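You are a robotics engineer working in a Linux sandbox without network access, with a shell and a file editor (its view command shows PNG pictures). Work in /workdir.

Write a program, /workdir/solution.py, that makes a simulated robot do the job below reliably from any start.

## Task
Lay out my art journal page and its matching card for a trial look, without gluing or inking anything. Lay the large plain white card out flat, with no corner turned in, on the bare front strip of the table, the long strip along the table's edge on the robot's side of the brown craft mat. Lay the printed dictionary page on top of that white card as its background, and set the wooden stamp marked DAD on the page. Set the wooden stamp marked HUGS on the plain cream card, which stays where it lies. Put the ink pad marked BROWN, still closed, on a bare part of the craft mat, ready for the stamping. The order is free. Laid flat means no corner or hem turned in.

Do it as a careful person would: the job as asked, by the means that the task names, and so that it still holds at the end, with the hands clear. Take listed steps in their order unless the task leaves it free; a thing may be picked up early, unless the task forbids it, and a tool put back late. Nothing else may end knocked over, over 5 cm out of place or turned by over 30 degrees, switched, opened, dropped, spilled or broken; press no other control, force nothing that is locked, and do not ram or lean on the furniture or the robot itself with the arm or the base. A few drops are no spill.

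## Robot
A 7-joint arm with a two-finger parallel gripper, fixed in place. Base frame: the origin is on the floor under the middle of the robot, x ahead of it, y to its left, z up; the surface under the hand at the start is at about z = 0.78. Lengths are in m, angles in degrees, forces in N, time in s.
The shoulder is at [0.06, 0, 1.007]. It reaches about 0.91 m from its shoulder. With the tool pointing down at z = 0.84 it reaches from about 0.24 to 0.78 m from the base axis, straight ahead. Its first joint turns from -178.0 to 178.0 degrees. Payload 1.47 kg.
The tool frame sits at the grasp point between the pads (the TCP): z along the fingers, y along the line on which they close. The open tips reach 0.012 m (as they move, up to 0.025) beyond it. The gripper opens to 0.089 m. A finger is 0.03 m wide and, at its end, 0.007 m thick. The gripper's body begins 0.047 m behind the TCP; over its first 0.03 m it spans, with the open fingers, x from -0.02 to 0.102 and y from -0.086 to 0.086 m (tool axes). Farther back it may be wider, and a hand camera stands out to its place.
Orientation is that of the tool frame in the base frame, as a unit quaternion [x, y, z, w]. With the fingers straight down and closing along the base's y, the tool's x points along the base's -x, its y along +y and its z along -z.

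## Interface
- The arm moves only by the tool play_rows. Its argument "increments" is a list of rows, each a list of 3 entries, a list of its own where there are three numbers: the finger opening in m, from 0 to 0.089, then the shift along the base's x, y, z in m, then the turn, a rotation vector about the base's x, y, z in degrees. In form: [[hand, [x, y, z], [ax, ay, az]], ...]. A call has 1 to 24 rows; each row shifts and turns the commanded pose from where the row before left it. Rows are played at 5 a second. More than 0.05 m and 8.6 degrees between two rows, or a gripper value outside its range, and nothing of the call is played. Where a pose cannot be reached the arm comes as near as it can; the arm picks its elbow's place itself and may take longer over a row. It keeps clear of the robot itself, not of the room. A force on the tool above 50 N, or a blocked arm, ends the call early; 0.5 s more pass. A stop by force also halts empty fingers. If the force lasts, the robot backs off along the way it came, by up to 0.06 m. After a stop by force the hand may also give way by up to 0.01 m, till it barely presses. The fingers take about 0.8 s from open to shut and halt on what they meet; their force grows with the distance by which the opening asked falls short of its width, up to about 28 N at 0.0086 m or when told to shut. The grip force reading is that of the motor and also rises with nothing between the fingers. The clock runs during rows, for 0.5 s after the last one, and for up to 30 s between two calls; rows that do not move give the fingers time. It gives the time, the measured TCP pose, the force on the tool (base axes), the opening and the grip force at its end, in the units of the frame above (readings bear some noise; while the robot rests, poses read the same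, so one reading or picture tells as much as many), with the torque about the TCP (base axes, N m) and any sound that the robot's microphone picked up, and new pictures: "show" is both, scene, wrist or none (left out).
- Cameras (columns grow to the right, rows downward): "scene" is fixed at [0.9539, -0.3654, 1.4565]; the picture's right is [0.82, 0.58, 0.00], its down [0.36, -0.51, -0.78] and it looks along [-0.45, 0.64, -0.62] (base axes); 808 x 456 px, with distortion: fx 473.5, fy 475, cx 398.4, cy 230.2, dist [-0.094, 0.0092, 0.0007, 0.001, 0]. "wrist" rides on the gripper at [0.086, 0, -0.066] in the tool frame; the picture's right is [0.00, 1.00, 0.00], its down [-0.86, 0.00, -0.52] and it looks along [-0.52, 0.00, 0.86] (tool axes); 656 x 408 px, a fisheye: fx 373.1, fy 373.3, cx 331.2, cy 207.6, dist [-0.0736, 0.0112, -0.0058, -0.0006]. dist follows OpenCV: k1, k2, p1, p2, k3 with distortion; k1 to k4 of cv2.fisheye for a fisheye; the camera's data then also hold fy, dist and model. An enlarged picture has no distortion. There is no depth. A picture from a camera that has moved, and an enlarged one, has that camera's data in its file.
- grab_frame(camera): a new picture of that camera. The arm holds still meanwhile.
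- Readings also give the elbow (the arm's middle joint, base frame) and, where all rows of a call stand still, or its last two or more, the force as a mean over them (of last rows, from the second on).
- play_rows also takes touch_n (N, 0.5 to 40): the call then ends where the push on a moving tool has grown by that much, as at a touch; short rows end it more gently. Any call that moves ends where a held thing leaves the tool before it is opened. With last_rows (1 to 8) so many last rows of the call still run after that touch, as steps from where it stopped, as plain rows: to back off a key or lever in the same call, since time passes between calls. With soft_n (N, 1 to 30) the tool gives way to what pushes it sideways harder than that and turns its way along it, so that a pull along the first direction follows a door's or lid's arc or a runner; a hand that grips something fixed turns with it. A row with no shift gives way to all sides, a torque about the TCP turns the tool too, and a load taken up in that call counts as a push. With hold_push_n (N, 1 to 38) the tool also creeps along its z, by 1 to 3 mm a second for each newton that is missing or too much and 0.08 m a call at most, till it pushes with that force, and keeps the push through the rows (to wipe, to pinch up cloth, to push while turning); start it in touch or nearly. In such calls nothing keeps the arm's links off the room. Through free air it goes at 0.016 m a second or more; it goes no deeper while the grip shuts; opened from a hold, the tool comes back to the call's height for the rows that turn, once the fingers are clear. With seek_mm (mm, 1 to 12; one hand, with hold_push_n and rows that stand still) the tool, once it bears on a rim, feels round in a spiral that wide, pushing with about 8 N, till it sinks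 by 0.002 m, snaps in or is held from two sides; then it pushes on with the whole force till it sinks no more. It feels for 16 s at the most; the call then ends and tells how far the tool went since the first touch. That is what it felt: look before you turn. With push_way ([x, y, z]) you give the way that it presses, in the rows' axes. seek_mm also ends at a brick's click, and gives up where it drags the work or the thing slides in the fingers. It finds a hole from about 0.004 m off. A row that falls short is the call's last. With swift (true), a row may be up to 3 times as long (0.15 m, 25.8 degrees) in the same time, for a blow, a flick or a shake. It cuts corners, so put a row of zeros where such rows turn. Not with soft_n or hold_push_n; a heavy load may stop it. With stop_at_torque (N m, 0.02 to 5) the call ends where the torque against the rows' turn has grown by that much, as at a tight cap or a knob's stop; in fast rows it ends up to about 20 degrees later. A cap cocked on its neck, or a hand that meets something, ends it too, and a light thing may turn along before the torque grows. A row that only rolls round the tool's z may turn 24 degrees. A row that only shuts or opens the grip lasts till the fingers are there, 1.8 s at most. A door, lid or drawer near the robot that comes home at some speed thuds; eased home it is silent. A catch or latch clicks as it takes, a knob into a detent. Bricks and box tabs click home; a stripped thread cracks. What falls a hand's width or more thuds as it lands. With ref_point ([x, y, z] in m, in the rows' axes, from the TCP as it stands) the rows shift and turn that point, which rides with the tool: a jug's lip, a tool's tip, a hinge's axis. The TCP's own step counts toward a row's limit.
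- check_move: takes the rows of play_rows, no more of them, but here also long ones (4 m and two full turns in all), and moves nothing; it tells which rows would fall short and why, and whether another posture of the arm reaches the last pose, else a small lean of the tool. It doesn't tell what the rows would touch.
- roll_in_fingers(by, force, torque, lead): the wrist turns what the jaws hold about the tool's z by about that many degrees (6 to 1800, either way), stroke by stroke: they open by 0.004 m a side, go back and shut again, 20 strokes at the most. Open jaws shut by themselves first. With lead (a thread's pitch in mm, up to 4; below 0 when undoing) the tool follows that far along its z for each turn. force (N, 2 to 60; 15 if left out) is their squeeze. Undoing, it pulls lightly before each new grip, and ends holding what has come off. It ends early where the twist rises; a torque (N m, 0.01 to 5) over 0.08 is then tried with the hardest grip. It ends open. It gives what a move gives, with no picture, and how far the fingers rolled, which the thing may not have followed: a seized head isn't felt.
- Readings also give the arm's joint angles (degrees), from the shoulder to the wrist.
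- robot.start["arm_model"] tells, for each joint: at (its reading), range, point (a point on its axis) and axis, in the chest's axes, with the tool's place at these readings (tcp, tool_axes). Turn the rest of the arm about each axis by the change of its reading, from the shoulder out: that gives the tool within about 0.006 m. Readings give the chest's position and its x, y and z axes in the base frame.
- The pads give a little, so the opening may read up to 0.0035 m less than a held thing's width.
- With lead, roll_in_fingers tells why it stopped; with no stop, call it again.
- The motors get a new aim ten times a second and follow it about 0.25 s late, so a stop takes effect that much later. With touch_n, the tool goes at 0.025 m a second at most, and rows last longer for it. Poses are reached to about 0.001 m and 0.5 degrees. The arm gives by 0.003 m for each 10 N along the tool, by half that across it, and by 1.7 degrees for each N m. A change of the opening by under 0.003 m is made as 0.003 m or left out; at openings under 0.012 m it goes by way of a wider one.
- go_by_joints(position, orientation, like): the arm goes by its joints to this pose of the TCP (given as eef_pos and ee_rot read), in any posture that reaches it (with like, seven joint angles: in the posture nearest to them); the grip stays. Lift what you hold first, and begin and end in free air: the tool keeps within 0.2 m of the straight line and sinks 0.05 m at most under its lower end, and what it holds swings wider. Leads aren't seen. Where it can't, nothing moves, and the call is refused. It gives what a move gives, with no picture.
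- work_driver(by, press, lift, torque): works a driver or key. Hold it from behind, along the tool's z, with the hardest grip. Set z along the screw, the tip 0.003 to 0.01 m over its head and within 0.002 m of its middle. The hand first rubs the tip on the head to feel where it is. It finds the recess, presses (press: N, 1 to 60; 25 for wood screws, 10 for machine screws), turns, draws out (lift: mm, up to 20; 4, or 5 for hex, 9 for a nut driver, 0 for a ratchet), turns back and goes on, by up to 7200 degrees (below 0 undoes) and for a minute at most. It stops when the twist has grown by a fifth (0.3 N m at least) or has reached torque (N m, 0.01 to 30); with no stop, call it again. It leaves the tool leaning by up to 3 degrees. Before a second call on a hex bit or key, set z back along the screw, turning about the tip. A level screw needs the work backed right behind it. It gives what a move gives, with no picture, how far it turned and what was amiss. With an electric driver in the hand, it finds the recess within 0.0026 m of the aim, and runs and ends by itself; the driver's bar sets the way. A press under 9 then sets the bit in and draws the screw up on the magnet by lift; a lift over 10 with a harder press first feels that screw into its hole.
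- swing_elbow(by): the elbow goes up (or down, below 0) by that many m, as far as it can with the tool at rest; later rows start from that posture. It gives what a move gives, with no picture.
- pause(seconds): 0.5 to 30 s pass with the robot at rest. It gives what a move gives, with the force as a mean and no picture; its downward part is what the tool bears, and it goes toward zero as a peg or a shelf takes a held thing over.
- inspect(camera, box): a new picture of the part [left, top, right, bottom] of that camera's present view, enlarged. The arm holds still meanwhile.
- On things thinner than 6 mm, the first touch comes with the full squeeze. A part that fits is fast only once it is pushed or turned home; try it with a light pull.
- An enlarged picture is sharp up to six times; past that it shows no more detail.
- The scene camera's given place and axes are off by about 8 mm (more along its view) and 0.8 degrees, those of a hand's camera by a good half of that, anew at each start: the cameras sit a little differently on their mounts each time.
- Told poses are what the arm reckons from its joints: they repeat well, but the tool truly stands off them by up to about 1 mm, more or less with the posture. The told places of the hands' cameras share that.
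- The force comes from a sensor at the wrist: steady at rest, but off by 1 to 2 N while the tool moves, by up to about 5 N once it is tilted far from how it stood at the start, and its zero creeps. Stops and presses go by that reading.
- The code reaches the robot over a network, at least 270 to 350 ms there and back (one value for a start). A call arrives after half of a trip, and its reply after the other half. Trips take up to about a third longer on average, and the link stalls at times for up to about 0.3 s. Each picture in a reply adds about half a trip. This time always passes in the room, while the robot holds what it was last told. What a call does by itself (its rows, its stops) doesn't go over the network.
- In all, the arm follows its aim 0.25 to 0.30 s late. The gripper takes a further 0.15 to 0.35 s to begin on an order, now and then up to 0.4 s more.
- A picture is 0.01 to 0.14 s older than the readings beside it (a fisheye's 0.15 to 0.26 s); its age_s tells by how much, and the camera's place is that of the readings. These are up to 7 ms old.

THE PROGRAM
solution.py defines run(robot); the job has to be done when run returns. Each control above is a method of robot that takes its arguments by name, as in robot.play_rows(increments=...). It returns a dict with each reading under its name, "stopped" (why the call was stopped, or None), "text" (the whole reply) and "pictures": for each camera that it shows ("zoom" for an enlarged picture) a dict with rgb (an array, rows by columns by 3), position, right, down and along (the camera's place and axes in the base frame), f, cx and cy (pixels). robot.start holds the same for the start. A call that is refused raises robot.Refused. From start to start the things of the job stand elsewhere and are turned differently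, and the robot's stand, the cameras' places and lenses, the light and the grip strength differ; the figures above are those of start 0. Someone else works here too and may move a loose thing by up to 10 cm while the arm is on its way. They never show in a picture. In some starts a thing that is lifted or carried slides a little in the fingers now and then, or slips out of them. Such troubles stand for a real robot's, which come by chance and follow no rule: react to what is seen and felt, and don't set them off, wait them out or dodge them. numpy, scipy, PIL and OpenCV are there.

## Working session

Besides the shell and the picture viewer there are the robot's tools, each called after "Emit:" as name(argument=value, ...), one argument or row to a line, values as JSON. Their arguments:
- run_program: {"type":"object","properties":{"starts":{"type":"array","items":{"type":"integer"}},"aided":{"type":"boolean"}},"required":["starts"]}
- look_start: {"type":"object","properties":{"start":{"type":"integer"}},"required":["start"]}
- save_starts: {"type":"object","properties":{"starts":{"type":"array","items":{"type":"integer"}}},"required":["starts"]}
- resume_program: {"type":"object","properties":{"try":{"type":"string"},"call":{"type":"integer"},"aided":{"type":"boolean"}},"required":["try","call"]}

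Start 0 reads:
time: 0.0
eef_pos: [0.3709, 0.1982, 1.1053]
ee_rot: [0.001, 1.0, 0.001, 0.0]
ft_force: [0.0, 0.0, 0.0]
torque: [0.0, 0.0, 0.0]
opening: 0.0888
grip_force: 0.1
joint angles: [59.5, -22.6, -21.1, 114.8, -7.9, 86.4, -139.6]
elbow: [0.0419, -0.0681, 1.2959]
chest position: [0.0001, -0.0, 1.0069]
chest axes: [[1.0, 0.0004, 0.0], [-0.0004, 1.0, 0.0], [0.0, 0.0, 1.0]]
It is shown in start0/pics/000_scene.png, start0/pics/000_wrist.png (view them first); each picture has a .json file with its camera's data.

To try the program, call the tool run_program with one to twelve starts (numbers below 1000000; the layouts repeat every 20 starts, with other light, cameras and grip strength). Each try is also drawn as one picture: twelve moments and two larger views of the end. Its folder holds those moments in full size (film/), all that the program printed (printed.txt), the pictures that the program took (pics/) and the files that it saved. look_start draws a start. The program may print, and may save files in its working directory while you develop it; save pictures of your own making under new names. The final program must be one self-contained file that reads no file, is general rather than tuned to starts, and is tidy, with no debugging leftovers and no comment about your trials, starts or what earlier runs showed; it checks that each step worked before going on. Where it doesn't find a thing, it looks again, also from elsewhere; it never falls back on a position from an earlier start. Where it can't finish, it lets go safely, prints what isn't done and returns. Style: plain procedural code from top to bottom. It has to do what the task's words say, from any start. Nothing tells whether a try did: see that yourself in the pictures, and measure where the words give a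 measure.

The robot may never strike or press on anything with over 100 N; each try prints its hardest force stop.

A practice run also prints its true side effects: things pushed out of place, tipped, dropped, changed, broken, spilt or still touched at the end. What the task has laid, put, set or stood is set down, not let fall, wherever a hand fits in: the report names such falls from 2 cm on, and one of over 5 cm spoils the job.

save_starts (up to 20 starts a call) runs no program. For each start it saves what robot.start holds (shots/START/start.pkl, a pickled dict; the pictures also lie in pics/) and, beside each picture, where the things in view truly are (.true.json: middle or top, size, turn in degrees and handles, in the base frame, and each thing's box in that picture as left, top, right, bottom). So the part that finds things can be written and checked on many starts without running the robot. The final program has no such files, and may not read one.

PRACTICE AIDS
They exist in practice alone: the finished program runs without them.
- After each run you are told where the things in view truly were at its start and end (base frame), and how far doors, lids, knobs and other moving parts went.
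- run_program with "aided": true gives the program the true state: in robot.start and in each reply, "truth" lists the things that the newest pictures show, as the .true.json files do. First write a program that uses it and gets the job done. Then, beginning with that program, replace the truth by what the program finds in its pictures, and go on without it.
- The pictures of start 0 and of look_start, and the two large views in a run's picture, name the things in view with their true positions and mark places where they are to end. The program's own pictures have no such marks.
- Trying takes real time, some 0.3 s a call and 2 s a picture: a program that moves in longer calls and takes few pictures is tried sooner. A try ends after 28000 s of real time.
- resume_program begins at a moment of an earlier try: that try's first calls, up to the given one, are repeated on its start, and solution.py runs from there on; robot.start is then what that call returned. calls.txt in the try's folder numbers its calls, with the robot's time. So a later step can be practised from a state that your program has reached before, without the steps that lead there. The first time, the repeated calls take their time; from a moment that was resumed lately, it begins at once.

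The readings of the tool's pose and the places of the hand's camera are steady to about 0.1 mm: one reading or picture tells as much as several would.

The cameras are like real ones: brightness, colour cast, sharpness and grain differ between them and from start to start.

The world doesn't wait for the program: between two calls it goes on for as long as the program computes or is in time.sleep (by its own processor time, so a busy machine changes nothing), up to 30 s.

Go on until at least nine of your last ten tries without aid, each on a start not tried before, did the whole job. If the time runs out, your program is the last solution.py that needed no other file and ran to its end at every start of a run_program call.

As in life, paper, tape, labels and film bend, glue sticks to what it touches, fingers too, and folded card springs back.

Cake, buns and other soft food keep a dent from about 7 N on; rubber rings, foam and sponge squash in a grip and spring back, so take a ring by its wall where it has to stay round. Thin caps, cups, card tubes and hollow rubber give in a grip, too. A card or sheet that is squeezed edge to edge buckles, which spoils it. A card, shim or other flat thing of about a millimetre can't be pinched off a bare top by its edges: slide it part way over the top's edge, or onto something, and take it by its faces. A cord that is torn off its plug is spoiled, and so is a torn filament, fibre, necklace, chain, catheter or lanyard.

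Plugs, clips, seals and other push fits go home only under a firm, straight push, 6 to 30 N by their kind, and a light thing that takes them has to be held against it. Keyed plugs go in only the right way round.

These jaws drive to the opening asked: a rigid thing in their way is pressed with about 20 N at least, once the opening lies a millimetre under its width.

```bash
cd /workdir; ls -laR . | head -50; cat start0/pics/*.json; python3 -c "import cv2, numpy, scipy, PIL; print(cv2.__version__, numpy.__version__, scipy.__version__, PIL.__version__)"; nproc; free -g
```

```text
.:
total 16
drwxr-xr-x  4 agent agent 4096 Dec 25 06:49 .
drwxr-xr-x 22 root  root  4096 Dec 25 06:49 ..
drwxr-xr-x  2 agent agent 4096 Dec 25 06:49 pics
drwxr-xr-x  3 agent agent 4096 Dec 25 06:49 start0

./pics:
total 8
drwxr-xr-x 2 agent agent 4096 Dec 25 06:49 .
drwxr-xr-x 4 agent agent 4096 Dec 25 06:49 ..

./start0:
total 12
drwxr-xr-x 3 agent agent 4096 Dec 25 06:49 .
drwxr-xr-x 4 agent agent 4096 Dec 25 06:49 ..
drwxr-xr-x 2 agent agent 4096 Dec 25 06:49 pics

./start0/pics:
total 932
drwxr-xr-x 2 agent agent   4096 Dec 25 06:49 .
drwxr-xr-x 3 agent agent   4096 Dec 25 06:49 ..
-rw-r--r-- 1 agent agent    273 Jan  1  1970 000_scene.json
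-rw-r--r-- 1 agent agent 555852 Jan  1  1970 000_scene.png
-rw-r--r-- 1 agent agent    273 Jan  1  1970 000_wrist.json
-rw-r--r-- 1 agent agent 378305 Jan  1  1970 000_wrist.png
{"position": [0.9539, -0.3654, 1.4565], "right": [0.8177, 0.5756, 0.0], "down": [0.3587, -0.5096, -0.7821], "along": [-0.4502, 0.6396, -0.6232], "f": 473.5, "cx": 398.4, "cy": 230.2, "fy": 475.0, "dist": [-0.094, 0.0092, 0.0007, 0.001, 0], "model": "radial", "age_s": 0.11}{"position": [0.2839, 0.1987, 1.1706], "right": [0.0036, 1.0, 0.001], "down": [0.8551, -0.0036, 0.5185], "along": [0.5185, -0.0009, -0.8551], "f": 373.1, "cx": 331.2, "cy": 207.6, "fy": 373.3, "dist": [-0.0736, 0.0112, -0.0058, -0.0006], "model": "fisheye", "age_s": 0.205}4.12.0 2.3.5 1.16.1 12.3.0
2
               total        used        free      shared  buff/cache   available
Mem:               3           0           3           0           0           3
Swap:              0           0           0
```

View /workdir/start0/pics/000_scene.png

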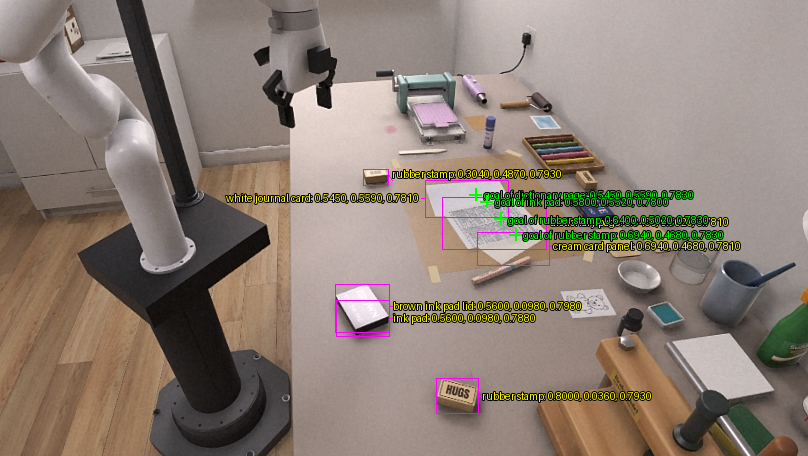

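View /workdir/start0/pics/000_wrist.png

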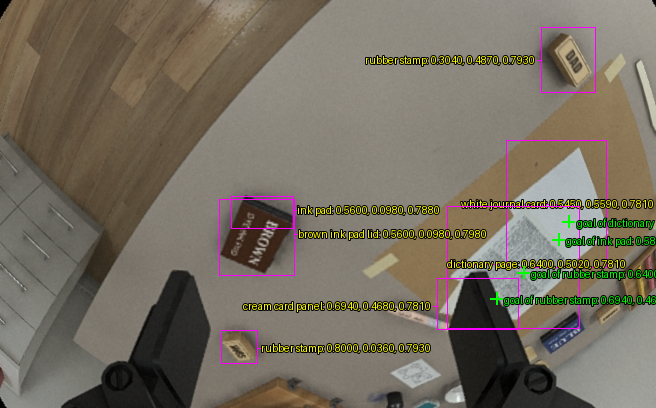

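Emit:
save_starts(
  starts=[0,1,2,3,4,5,6,7,8,9,10,11,12,13,14,15,16,17,18,19],
)

```text
shots/0: start.pkl, pics/000_scene.true.json, pics/000_wrist.true.json
shots/1: start.pkl, pics/000_scene.true.json, pics/000_wrist.true.json
shots/2: start.pkl, pics/000_scene.true.json, pics/000_wrist.true.json
shots/3: start.pkl, pics/000_scene.true.json, pics/000_wrist.true.json
shots/4: start.pkl, pics/000_scene.true.json, pics/000_wrist.true.json
shots/5: start.pkl, pics/000_scene.true.json, pics/000_wrist.true.json
shots/6: start.pkl, pics/000_scene.true.json, pics/000_wrist.true.json
shots/7: start.pkl, pics/000_scene.true.json, pics/000_wrist.true.json
shots/8: start.pkl, pics/000_scene.true.json, pics/000_wrist.true.json
shots/9: start.pkl, pics/000_scene.true.json, pics/000_wrist.true.json
shots/10: start.pkl, pics/000_scene.true.json, pics/000_wrist.true.json
shots/11: start.pkl, pics/000_scene.true.json, pics/000_wrist.true.json
shots/12: start.pkl, pics/000_scene.true.json, pics/000_wrist.true.json
shots/13: start.pkl, pics/000_scene.true.json, pics/000_wrist.true.json
shots/14: start.pkl, pics/000_scene.true.json, pics/000_wrist.true.json
shots/15: start.pkl, pics/000_scene.true.json, pics/000_wrist.true.json
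shots/16: start.pkl, pics/000_scene.true.json, pics/000_wrist.true.json
shots/17: start.pkl, pics/000_scene.true.json, pics/000_wrist.true.json
shots/18: start.pkl, pics/000_scene.true.json, pics/000_wrist.true.json
shots/19: start.pkl, pics/000_scene.true.json, pics/000_wrist.true.json
```

```bash
cd /workdir; ls shots/0 shots/0/pics; cat shots/0/pics/000_scene.true.json; echo; cat shots/0/pics/000_wrist.true.json; echo; python3 -c "
import pickle
d=pickle.load(open('shots/0/start.pkl','rb'))
for k,v in d.items():
    if k=='pictures':
        for c,p in v.items():
            print(c,{a:(b if a!='rgb' else b.shape) for a,b in p.items()})
    else: print(k,':',v)
"
```

```text
shots/0:
pics
start.pkl

shots/0/pics:
000_scene.json
000_scene.png
000_scene.true.json
000_wrist.json
000_wrist.png
000_wrist.true.json
{"time_s": 0.0, "things": [{"name": "white journal card", "centre": [0.545, 0.559, 0.781], "corners": [[0.573, 0.679, 0.781], [0.423, 0.541, 0.781], [0.518, 0.438, 0.781], [0.667, 0.576, 0.781]], "top_z": 0.781, "own_corners": [[0.423, 0.541, 0.781], [0.518, 0.438, 0.781], [0.667, 0.576, 0.781], [0.573, 0.679, 0.781]], "lies_open": 1.0, "box": [425, 180, 508, 217]}, {"name": "table front strip", "top": [0.361, 0.29, 0.78], "size": [1.68, 0.22], "yaw": -45.0}, {"name": "dictionary page", "centre": [0.64, 0.502, 0.781], "corners": [[0.761, 0.536, 0.783], [0.639, 0.629, 0.781], [0.518, 0.469, 0.781], [0.641, 0.375, 0.783]], "top_z": 0.783, "own_corners": [[0.518, 0.469, 0.781], [0.641, 0.375, 0.783], [0.761, 0.536, 0.783], [0.639, 0.629, 0.781]], "lies_open": 1.0, "box": [442, 197, 546, 249]}, {"name": "rubber stamp", "centre": [0.304, 0.487, 0.793], "size": [0.06, 0.035, 0.026], "yaw": 47.0, "tilt": 0, "foot_top_z": [0.78, 0.805], "box": [363, 169, 388, 185]}, {"name":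 "rubber stamp", "centre": [0.8, 0.036, 0.793], "size": [0.06, 0.035, 0.026], "yaw": 18.0, "tilt": 0, "foot_top_z": [0.78, 0.805], "box": [436, 378, 478, 413]}, {"name": "cream card panel", "centre": [0.694, 0.468, 0.781], "corners": [[0.771, 0.528, 0.781], [0.665, 0.562, 0.781], [0.616, 0.407, 0.781], [0.722, 0.374, 0.781]], "top_z": 0.781, "own_corners": [[0.616, 0.407, 0.781], [0.722, 0.374, 0.781], [0.771, 0.528, 0.781], [0.665, 0.562, 0.781]], "lies_open": 1.0, "box": [477, 232, 549, 265]}, {"name": "ink pad", "centre": [0.56, 0.098, 0.788], "size": [0.095, 0.068, 0.017], "yaw": -27.0, "tilt": 0, "foot_top_z": [0.78, 0.797], "box": [336, 300, 389, 336]}, {"name": "craft mat", "top": [0.58, 0.552, 0.78], "size": [0.42, 0.34], "yaw": -45.0}, {"name": "brown ink pad lid", "centre": [0.56, 0.098, 0.798], "handles": [[0.545, 0.068, 0.797]], "moves": "turns", "axis": [-0.89, 0.46, 0.0], "pivot": [0.576, 0.129, 0.792], "now": -0.0, "shut_open": [0.0, 105.0], "box": [335, 284, 389, 332]}]}
{"time_s": 0.0, "things": [{"name": "white journal card", "centre": [0.545, 0.559, 0.781], "corners": [[0.573, 0.679, 0.781], [0.423, 0.541, 0.781], [0.518, 0.438, 0.781], [0.667, 0.576, 0.781]], "top_z": 0.781, "own_corners": [[0.423, 0.541, 0.781], [0.518, 0.438, 0.781], [0.667, 0.576, 0.781], [0.573, 0.679, 0.781]], "lies_open": 1.0, "box": [506, 140, 606, 267]}, {"name": "table front strip", "top": [0.361, 0.29, 0.78], "size": [1.68, 0.22], "yaw": -45.0}, {"name": "dictionary page", "centre": [0.64, 0.502, 0.781], "corners": [[0.761, 0.536, 0.783], [0.639, 0.629, 0.781], [0.518, 0.469, 0.781], [0.641, 0.375, 0.783]], "top_z": 0.783, "own_corners": [[0.518, 0.469, 0.781], [0.641, 0.375, 0.783], [0.761, 0.536, 0.783], [0.639, 0.629, 0.781]], "lies_open": 1.0, "box": [447, 206, 579, 328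]}, {"name": "rubber stamp", "centre": [0.304, 0.487, 0.793], "size": [0.06, 0.035, 0.026], "yaw": 47.0, "tilt": 0, "foot_top_z": [0.78, 0.805], "box": [541, 27, 595, 92]}, {"name": "rubber stamp", "centre": [0.8, 0.036, 0.793], "size": [0.06, 0.035, 0.026], "yaw": 18.0, "tilt": 0, "foot_top_z": [0.78, 0.805], "box": [221, 330, 257, 363]}, {"name": "cream card panel", "centre": [0.694, 0.468, 0.781], "corners": [[0.771, 0.528, 0.781], [0.665, 0.562, 0.781], [0.616, 0.407, 0.781], [0.722, 0.374, 0.781]], "top_z": 0.781, "own_corners": [[0.616, 0.407, 0.781], [0.722, 0.374, 0.781], [0.771, 0.528, 0.781], [0.665, 0.562, 0.781]], "lies_open": 1.0, "box": [437, 278, 518, 329]}, {"name": "ink pad", "centre": [0.56, 0.098, 0.788], "size": [0.095, 0.068, 0.017], "yaw": -27.0, "tilt": 0, "foot_top_z": [0.78, 0.797], "box": [231, 196, 293, 228]}, {"name": "craft mat", "top": [0.58, 0.552, 0.78], "size": [0.42, 0.34], "yaw": -45.0}, {"name": "brown ink pad lid", "centre": [0.56, 0.098, 0.798], "handles": [[0.545, 0.068, 0.797]], "moves": "turns", "axis": [-0.89, 0.46, 0.0], "pivot": [0.576, 0.129, 0.792], "now": -0.0, "shut_open": [0.0, 105.0], "box": [219, 199, 294, 275]}]}
stopped : None
text : time: 0.0
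eef_pos: [0.3709, 0.1982, 1.1053]
ee_rot: [0.001, 1.0, 0.001, 0.0]
ft_force: [0.0, 0.0, 0.0]
torque: [0.0, 0.0, 0.0]
opening: 0.0888
grip_force: 0.1
joint angles: [59.5, -22.6, -21.1, 114.8, -7.9, 86.4, -139.6]
elbow: [0.0419, -0.0681, 1.2959]
chest position: [0.0001, -0.0, 1.0069]
chest axes: [[1.0, 0.0004, 0.0], [-0.0004, 1.0, 0.0], [0.0, 0.0, 1.0]]
time : 0.0
eef_pos : [0.3709, 0.1982, 1.1053]
ee_rot : [0.001, 1.0, 0.001, 0.0]
ft_force : [0.0, 0.0, 0.0]
torque : [0.0, 0.0, 0.0]
opening : 0.0888
grip_force : 0.1
joint angles : [59.5, -22.6, -21.1, 114.8, -7.9, 86.4, -139.6]
elbow : [0.0419, -0.0681, 1.2959]
chest position : [0.0001, -0.0, 1.0069]
chest axes : [[1.0, 0.0004, 0.0], [-0.0004, 1.0, 0.0], [0.0, 0.0, 1.0]]
scene {'position': array([ 0.9539, -0.3654,  1.4565]), 'right': array([0.8177, 0.5756, 0.    ]), 'down': array([ 0.3587, -0.5096, -0.7821]), 'along': array([-0.4502,  0.6396, -0.6232]), 'f': 473.5, 'cx': 398.4, 'cy': 230.2, 'fy': 475.0, 'dist': array([-0.094 ,  0.0092,  0.0007,  0.001 ,  0.    ]), 'model': 'radial', 'age_s': 0.11, 'rgb': (456, 808, 3)}
wrist {'position': array([0.2839, 0.1987, 1.1706]), 'right': array([0.0036, 1.    , 0.001 ]), 'down': array([ 0.8551, -0.0036,  0.5185]), 'along': array([ 0.5185, -0.0009, -0.8551]), 'f': 373.1, 'cx': 331.2, 'cy': 207.6, 'fy': 373.3, 'dist': array([-0.0736,  0.0112, -0.0058, -0.0006]), 'model': 'fisheye', 'age_s': 0.205, 'rgb': (408, 656, 3)}
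arm_model : {'at': [59.46, -22.64, -21.08, 114.83, -7.94, 86.39, -139.55], 'range': [[-175.0, 175.0], [-116.0, 118.0], [-175.0, 175.0], [-3.0, 181.0], [-175.0, 175.0], [-95.0, 178.0], [-175.0, 175.0]], 'point': [[0.06, 0.0, 0.0], [0.06, 0.0, 0.0], [0.0027, -0.0971, 0.2704], [0.0419, -0.0678, 0.2893], [0.313, 0.1485, 0.3448], [0.313, 0.1485, 0.3448], [0.3709, 0.1979, 0.2479]], 'axis': [[0.0, 0.0, 1.0], [-0.8613, 0.5082, 0.0], [-0.1956, -0.3315, 0.923], [-0.6349, 0.7601, 0.1384], [0.7605, 0.6465, -0.0616], [-0.6477, 0.7619, 0.0006], [0.0006, 0.0013, -1.0]], 'slides': [False, False, False, False, False, False, False], 'tcp': [0.371, 0.198, 0.0981], 'tool_axes': [[-1.0, 0.0014, -0.0006], [0.0014, 1.0, 0.0013], [0.0006, 0.0013, -1.0]]}
```

```bash
cd /workdir; mkdir -p v; python3 -c "
import pickle,numpy as np,cv2
for g in range(5):
    rows=[]
    for s in range(4*g,4*g+4):
        d=pickle.load(open(f'shots/{s}/start.pkl','rb'))
        a=d['pictures']['scene']['rgb'].copy(); b=d['pictures']['wrist']['rgb']
        bb=np.zeros((456,656,3),np.uint8); bb[:408]=b
        cv2.putText(a,str(s),(10,30),0,1,(255,0,0),2)
        rows.append(np.hstack([a,bb]))
    cv2.imwrite(f'v/g{g}.png',np.vstack(rows)[...,::-1])
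"
```

```text
(no output)
```

View /workdir/v/g0.png

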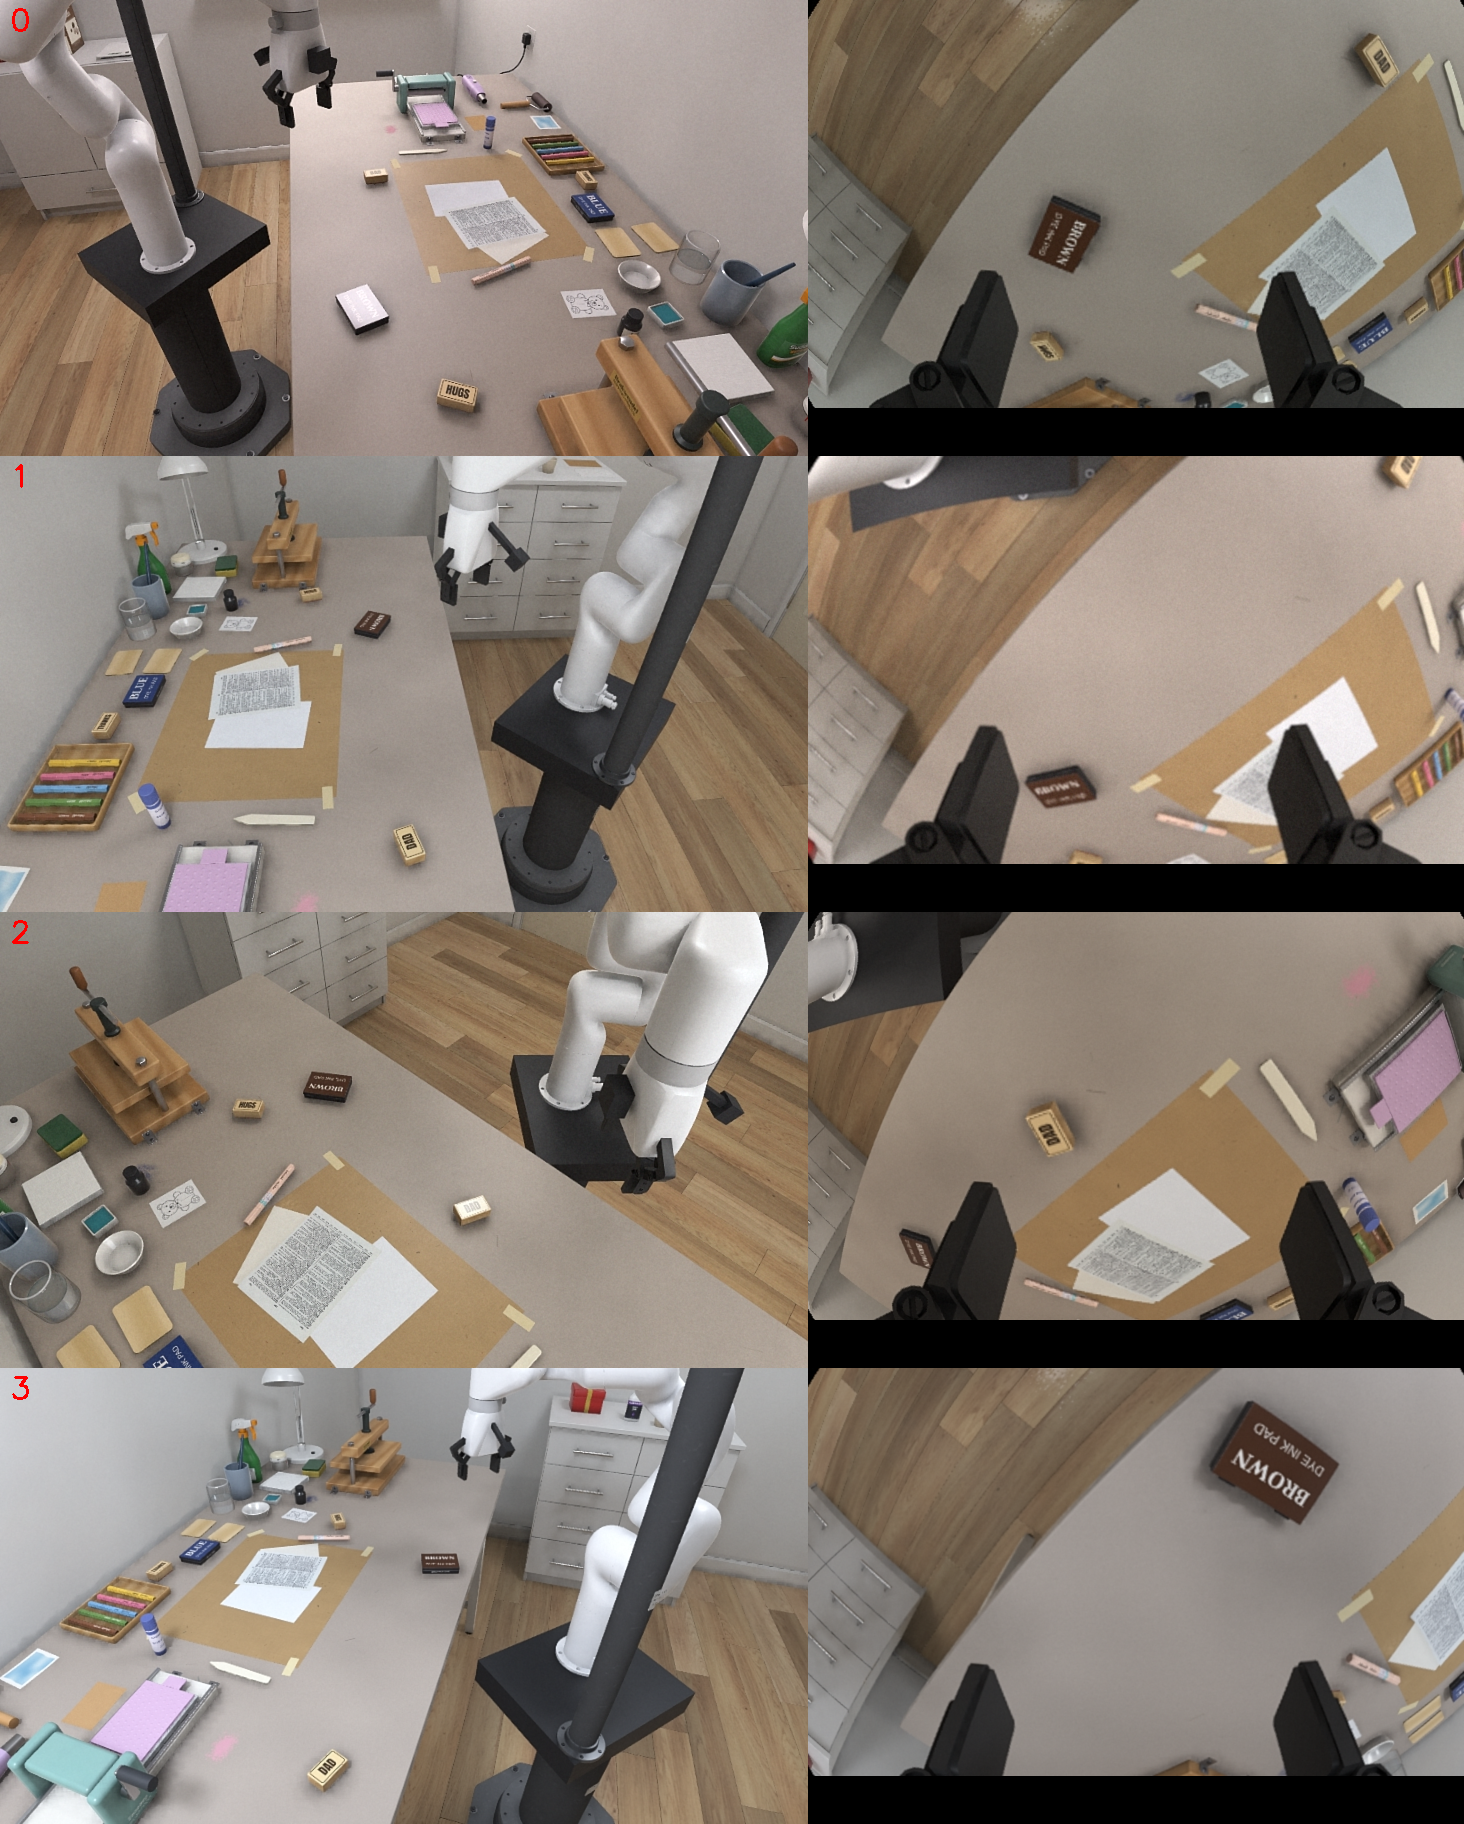

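```bash
cd /workdir; python3 -c "
import json,pickle,numpy as np
for s in range(20):
    t=json.load(open(f'shots/{s}/pics/000_scene.true.json'))['things']
    t2=json.load(open(f'shots/{s}/pics/000_wrist.true.json'))['things']
    d=pickle.load(open(f'shots/{s}/start.pkl','rb'))
    print('==',s,d['eef_pos'],d['ee_rot'],np.round(d['pictures']['scene']['position'],2), len(t),len(t2))
    for x in t:
        if 'corners' in x:
            c=np.array(x['own_corners']); e=c[1]-c[0]; f=c[2]-c[1]
            print('  ',x['name'][:10],x['centre'],'%.3f %.3f yaw %.0f'%(np.linalg.norm(e),np.linalg.norm(f),np.degrees(np.arctan2(e[1],e[0]))),c[:,2])
        elif 'yaw' in x: print('  ',x['name'][:10],x.get('centre',x.get('top')),x['size'],x['yaw'])
" > v/truth.txt; head -70 v/truth.txt
```

```text
== 0 [0.3709, 0.1982, 1.1053] [0.001, 1.0, 0.001, 0.0] [ 0.95 -0.37  1.46] 9 9
   white jour [0.545, 0.559, 0.781] 0.140 0.203 yaw -47 [0.781 0.781 0.781 0.781]
   table fron [0.361, 0.29, 0.78] [1.68, 0.22] -45.0
   dictionary [0.64, 0.502, 0.781] 0.155 0.201 yaw -37 [0.781 0.783 0.783 0.781]
   rubber sta [0.304, 0.487, 0.793] [0.06, 0.035, 0.026] 47.0
   rubber sta [0.8, 0.036, 0.793] [0.06, 0.035, 0.026] 18.0
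   cream card [0.694, 0.468, 0.781] 0.111 0.162 yaw -17 [0.781 0.781 0.781 0.781]
   ink pad [0.56, 0.098, 0.788] [0.095, 0.068, 0.017] -27.0
   craft mat [0.58, 0.552, 0.78] [0.42, 0.34] -45.0
== 1 [0.2249, 0.2949, 1.0891] [-0.001, 1.0, -0.001, 0.0] [-0.2   0.94  1.5 ] 8 8
   white jour [0.51, 0.594, 0.781] 0.139 0.203 yaw -48 [0.781 0.781 0.781 0.781]
   table fron [0.325, 0.325, 0.78] [1.68, 0.22] -45.0
   dictionary [0.604, 0.537, 0.781] 0.156 0.201 yaw -37 [0.781 0.783 0.783 0.781]
   rubber sta [0.08, 0.606, 0.793] [0.06, 0.035, 0.026] -28.0
   rubber sta [0.829, 0.181, 0.793] [0.06, 0.035, 0.026] -118.0
   cream card [0.658, 0.503, 0.781] 0.111 0.162 yaw -17 [0.781 0.781 0.781 0.781]
   ink pad [0.588, 0.169, 0.788] [0.095, 0.068, 0.017] 111.0
   craft mat [0.544, 0.587, 0.78] [0.42, 0.34] -45.0
== 2 [0.1687, 0.4657, 1.0939] [-0.001, 1.0, 0.0, 0.0] [0.45 0.86 1.59] 10 10
   white jour [0.51, 0.523, 0.781] 0.140 0.202 yaw -47 [0.781 0.781 0.781 0.781]
   table fron [0.325, 0.255, 0.78] [1.68, 0.22] -45.0
   dictionary [0.605, 0.466, 0.781] 0.156 0.201 yaw -37 [0.781 0.783 0.783 0.781]
   rubber sta [0.32, 0.359, 0.793] [0.06, 0.035, 0.026] -160.0
   rubber sta [0.778, 0.099, 0.793] [0.06, 0.035, 0.026] 175.0
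   cream card [0.659, 0.432, 0.781] 0.111 0.162 yaw -18 [0.781 0.781 0.781 0.781]
   ink pad [0.611, 0.031, 0.788] [0.095, 0.068, 0.017] -11.0
   craft mat [0.544, 0.516, 0.78] [0.42, 0.34] -45.0
   burnisher [0.292, 0.652, 0.783] [0.145, 0.022, 0.006] 42.0
== 3 [0.4826, 0.0181, 1.0169] [0.001, 1.0, -0.002, 0.0] [-0.42  0.72  1.48] 9 9
   white jour [0.545, 0.559, 0.781] 0.140 0.203 yaw -47 [0.781 0.781 0.781 0.781]
   table fron [0.361, 0.29, 0.78] [1.68, 0.22] -45.0
   dictionary [0.64, 0.502, 0.781] 0.155 0.201 yaw -37 [0.781 0.783 0.783 0.781]
   rubber sta [0.029, 0.61, 0.793] [0.06, 0.035, 0.026] -65.0
   rubber sta [0.795, 0.282, 0.793] [0.06, 0.035, 0.026] 170.0
   cream card [0.694, 0.468, 0.781] 0.111 0.162 yaw -17 [0.781 0.781 0.781 0.781]
   ink pad [0.462, 0.131, 0.788] [0.095, 0.068, 0.017] -117.0
   craft mat [0.58, 0.552, 0.78] [0.42, 0.34] -45.0
== 4 [0.3534, 0.4, 1.0982] [0.001, 1.0, 0.0, -0.001] [0.96 0.   1.48] 11 11
   white jour [0.404, 0.558, 0.781] 0.139 0.203 yaw -48 [0.781 0.781 0.781 0.781]
   table fron [0.219, 0.29, 0.78] [1.68, 0.22] -45.0
   dictionary [0.499, 0.502, 0.781] 0.155 0.201 yaw -37 [0.781 0.783 0.783 0.781]
   rubber sta [0.116, 0.488, 0.793] [0.06, 0.035, 0.026] -27.0
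   rubber sta [0.567, 0.206, 0.793] [0.06, 0.035, 0.026] -45.0
   cream card [0.553, 0.467, 0.781] 0.111 0.163 yaw -18 [0.781 0.781 0.781 0.781]
   ink pad [0.361, 0.124, 0.788] [0.095, 0.068, 0.017] 171.0
   craft mat [0.438, 0.552, 0.78] [0.42, 0.34] -45.0
   marker [0.589, 0.348, 0.787] [0.015, 0.014, 0.142] -28.0
   marker cap [0.617, 0.401, 0.787] [0.015, 0.014, 0.035] -28.0
== 5 [0.2116, 0.4623, 1.0341] [-0.001, 1.0, 0.0, 0.0] [ 0.77 -0.64  1.66] 9 9
   white jour [0.439, 0.594, 0.781] 0.140 0.202 yaw -47 [0.781 0.781 0.781 0.781]
   table fron [0.254, 0.325, 0.78] [1.68, 0.22] -45.0
   dictionary [0.534, 0.537, 0.781] 0.155 0.201 yaw -37 [0.781 0.783 0.783 0.781]
   rubber sta [0.094, 0.514, 0.793] [0.06, 0.035, 0.026] 166.0
   rubber sta [0.767, 0.278, 0.793] [0.06, 0.035, 0.026] 25.0
   cream card [0.588, 0.503, 0.781] 0.111 0.162 yaw -17 [0.781 0.781 0.781 0.781]
   ink pad [0.497, 0.032, 0.788] [0.095, 0.068, 0.017] -143.0
   craft mat [0.474, 0.587, 0.78] [0.42, 0.34] -45.0
   burnisher [0.221, 0.723, 0.783] [0.145, 0.022, 0.006] 42.0
== 6 [0.4278, 0.1775, 1.0504] [0.0, 1.0, 0.001, 0.002] [-0.05  1.07  1.45] 11 11
   white jour [0.404, 0.558, 0.781] 0.139 0.203 yaw -48 [0.781 0.781 0.781 0.781]
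   table fron [0.219, 0.29, 0.78] [1.68, 0.22] -45.0
   dictionary [0.499, 0.502, 0.781] 0.155 0.201 yaw -37 [0.781 0.783 0.783 0.781]
   rubber sta [0.015, 0.555, 0.793] [0.06, 0.035, 0.026] 72.0
   rubber sta [0.67, 0.088, 0.793] [0.06, 0.035, 0.026] 37.0
   cream card [0.553, 0.467, 0.781] 0.111 0.163 yaw -18 [0.781 0.781 0.781 0.781]
   ink pad [0.332, 0.088, 0.788] [0.095, 0.068, 0.017] -36.0
   craft mat [0.438, 0.552, 0.78] [0.42, 0.34] -45.0
   marker [0.589, 0.348, 0.787] [0.015, 0.014, 0.142] -28.0
   marker cap [0.617, 0.401, 0.787] [0.015, 0.014, 0.035] -28.0
== 7 [0.3929, -0.3529, 1.0744] [0.0, 1.0, 0.0, 0.001] [0.76 0.59 1.79] 11 11
```

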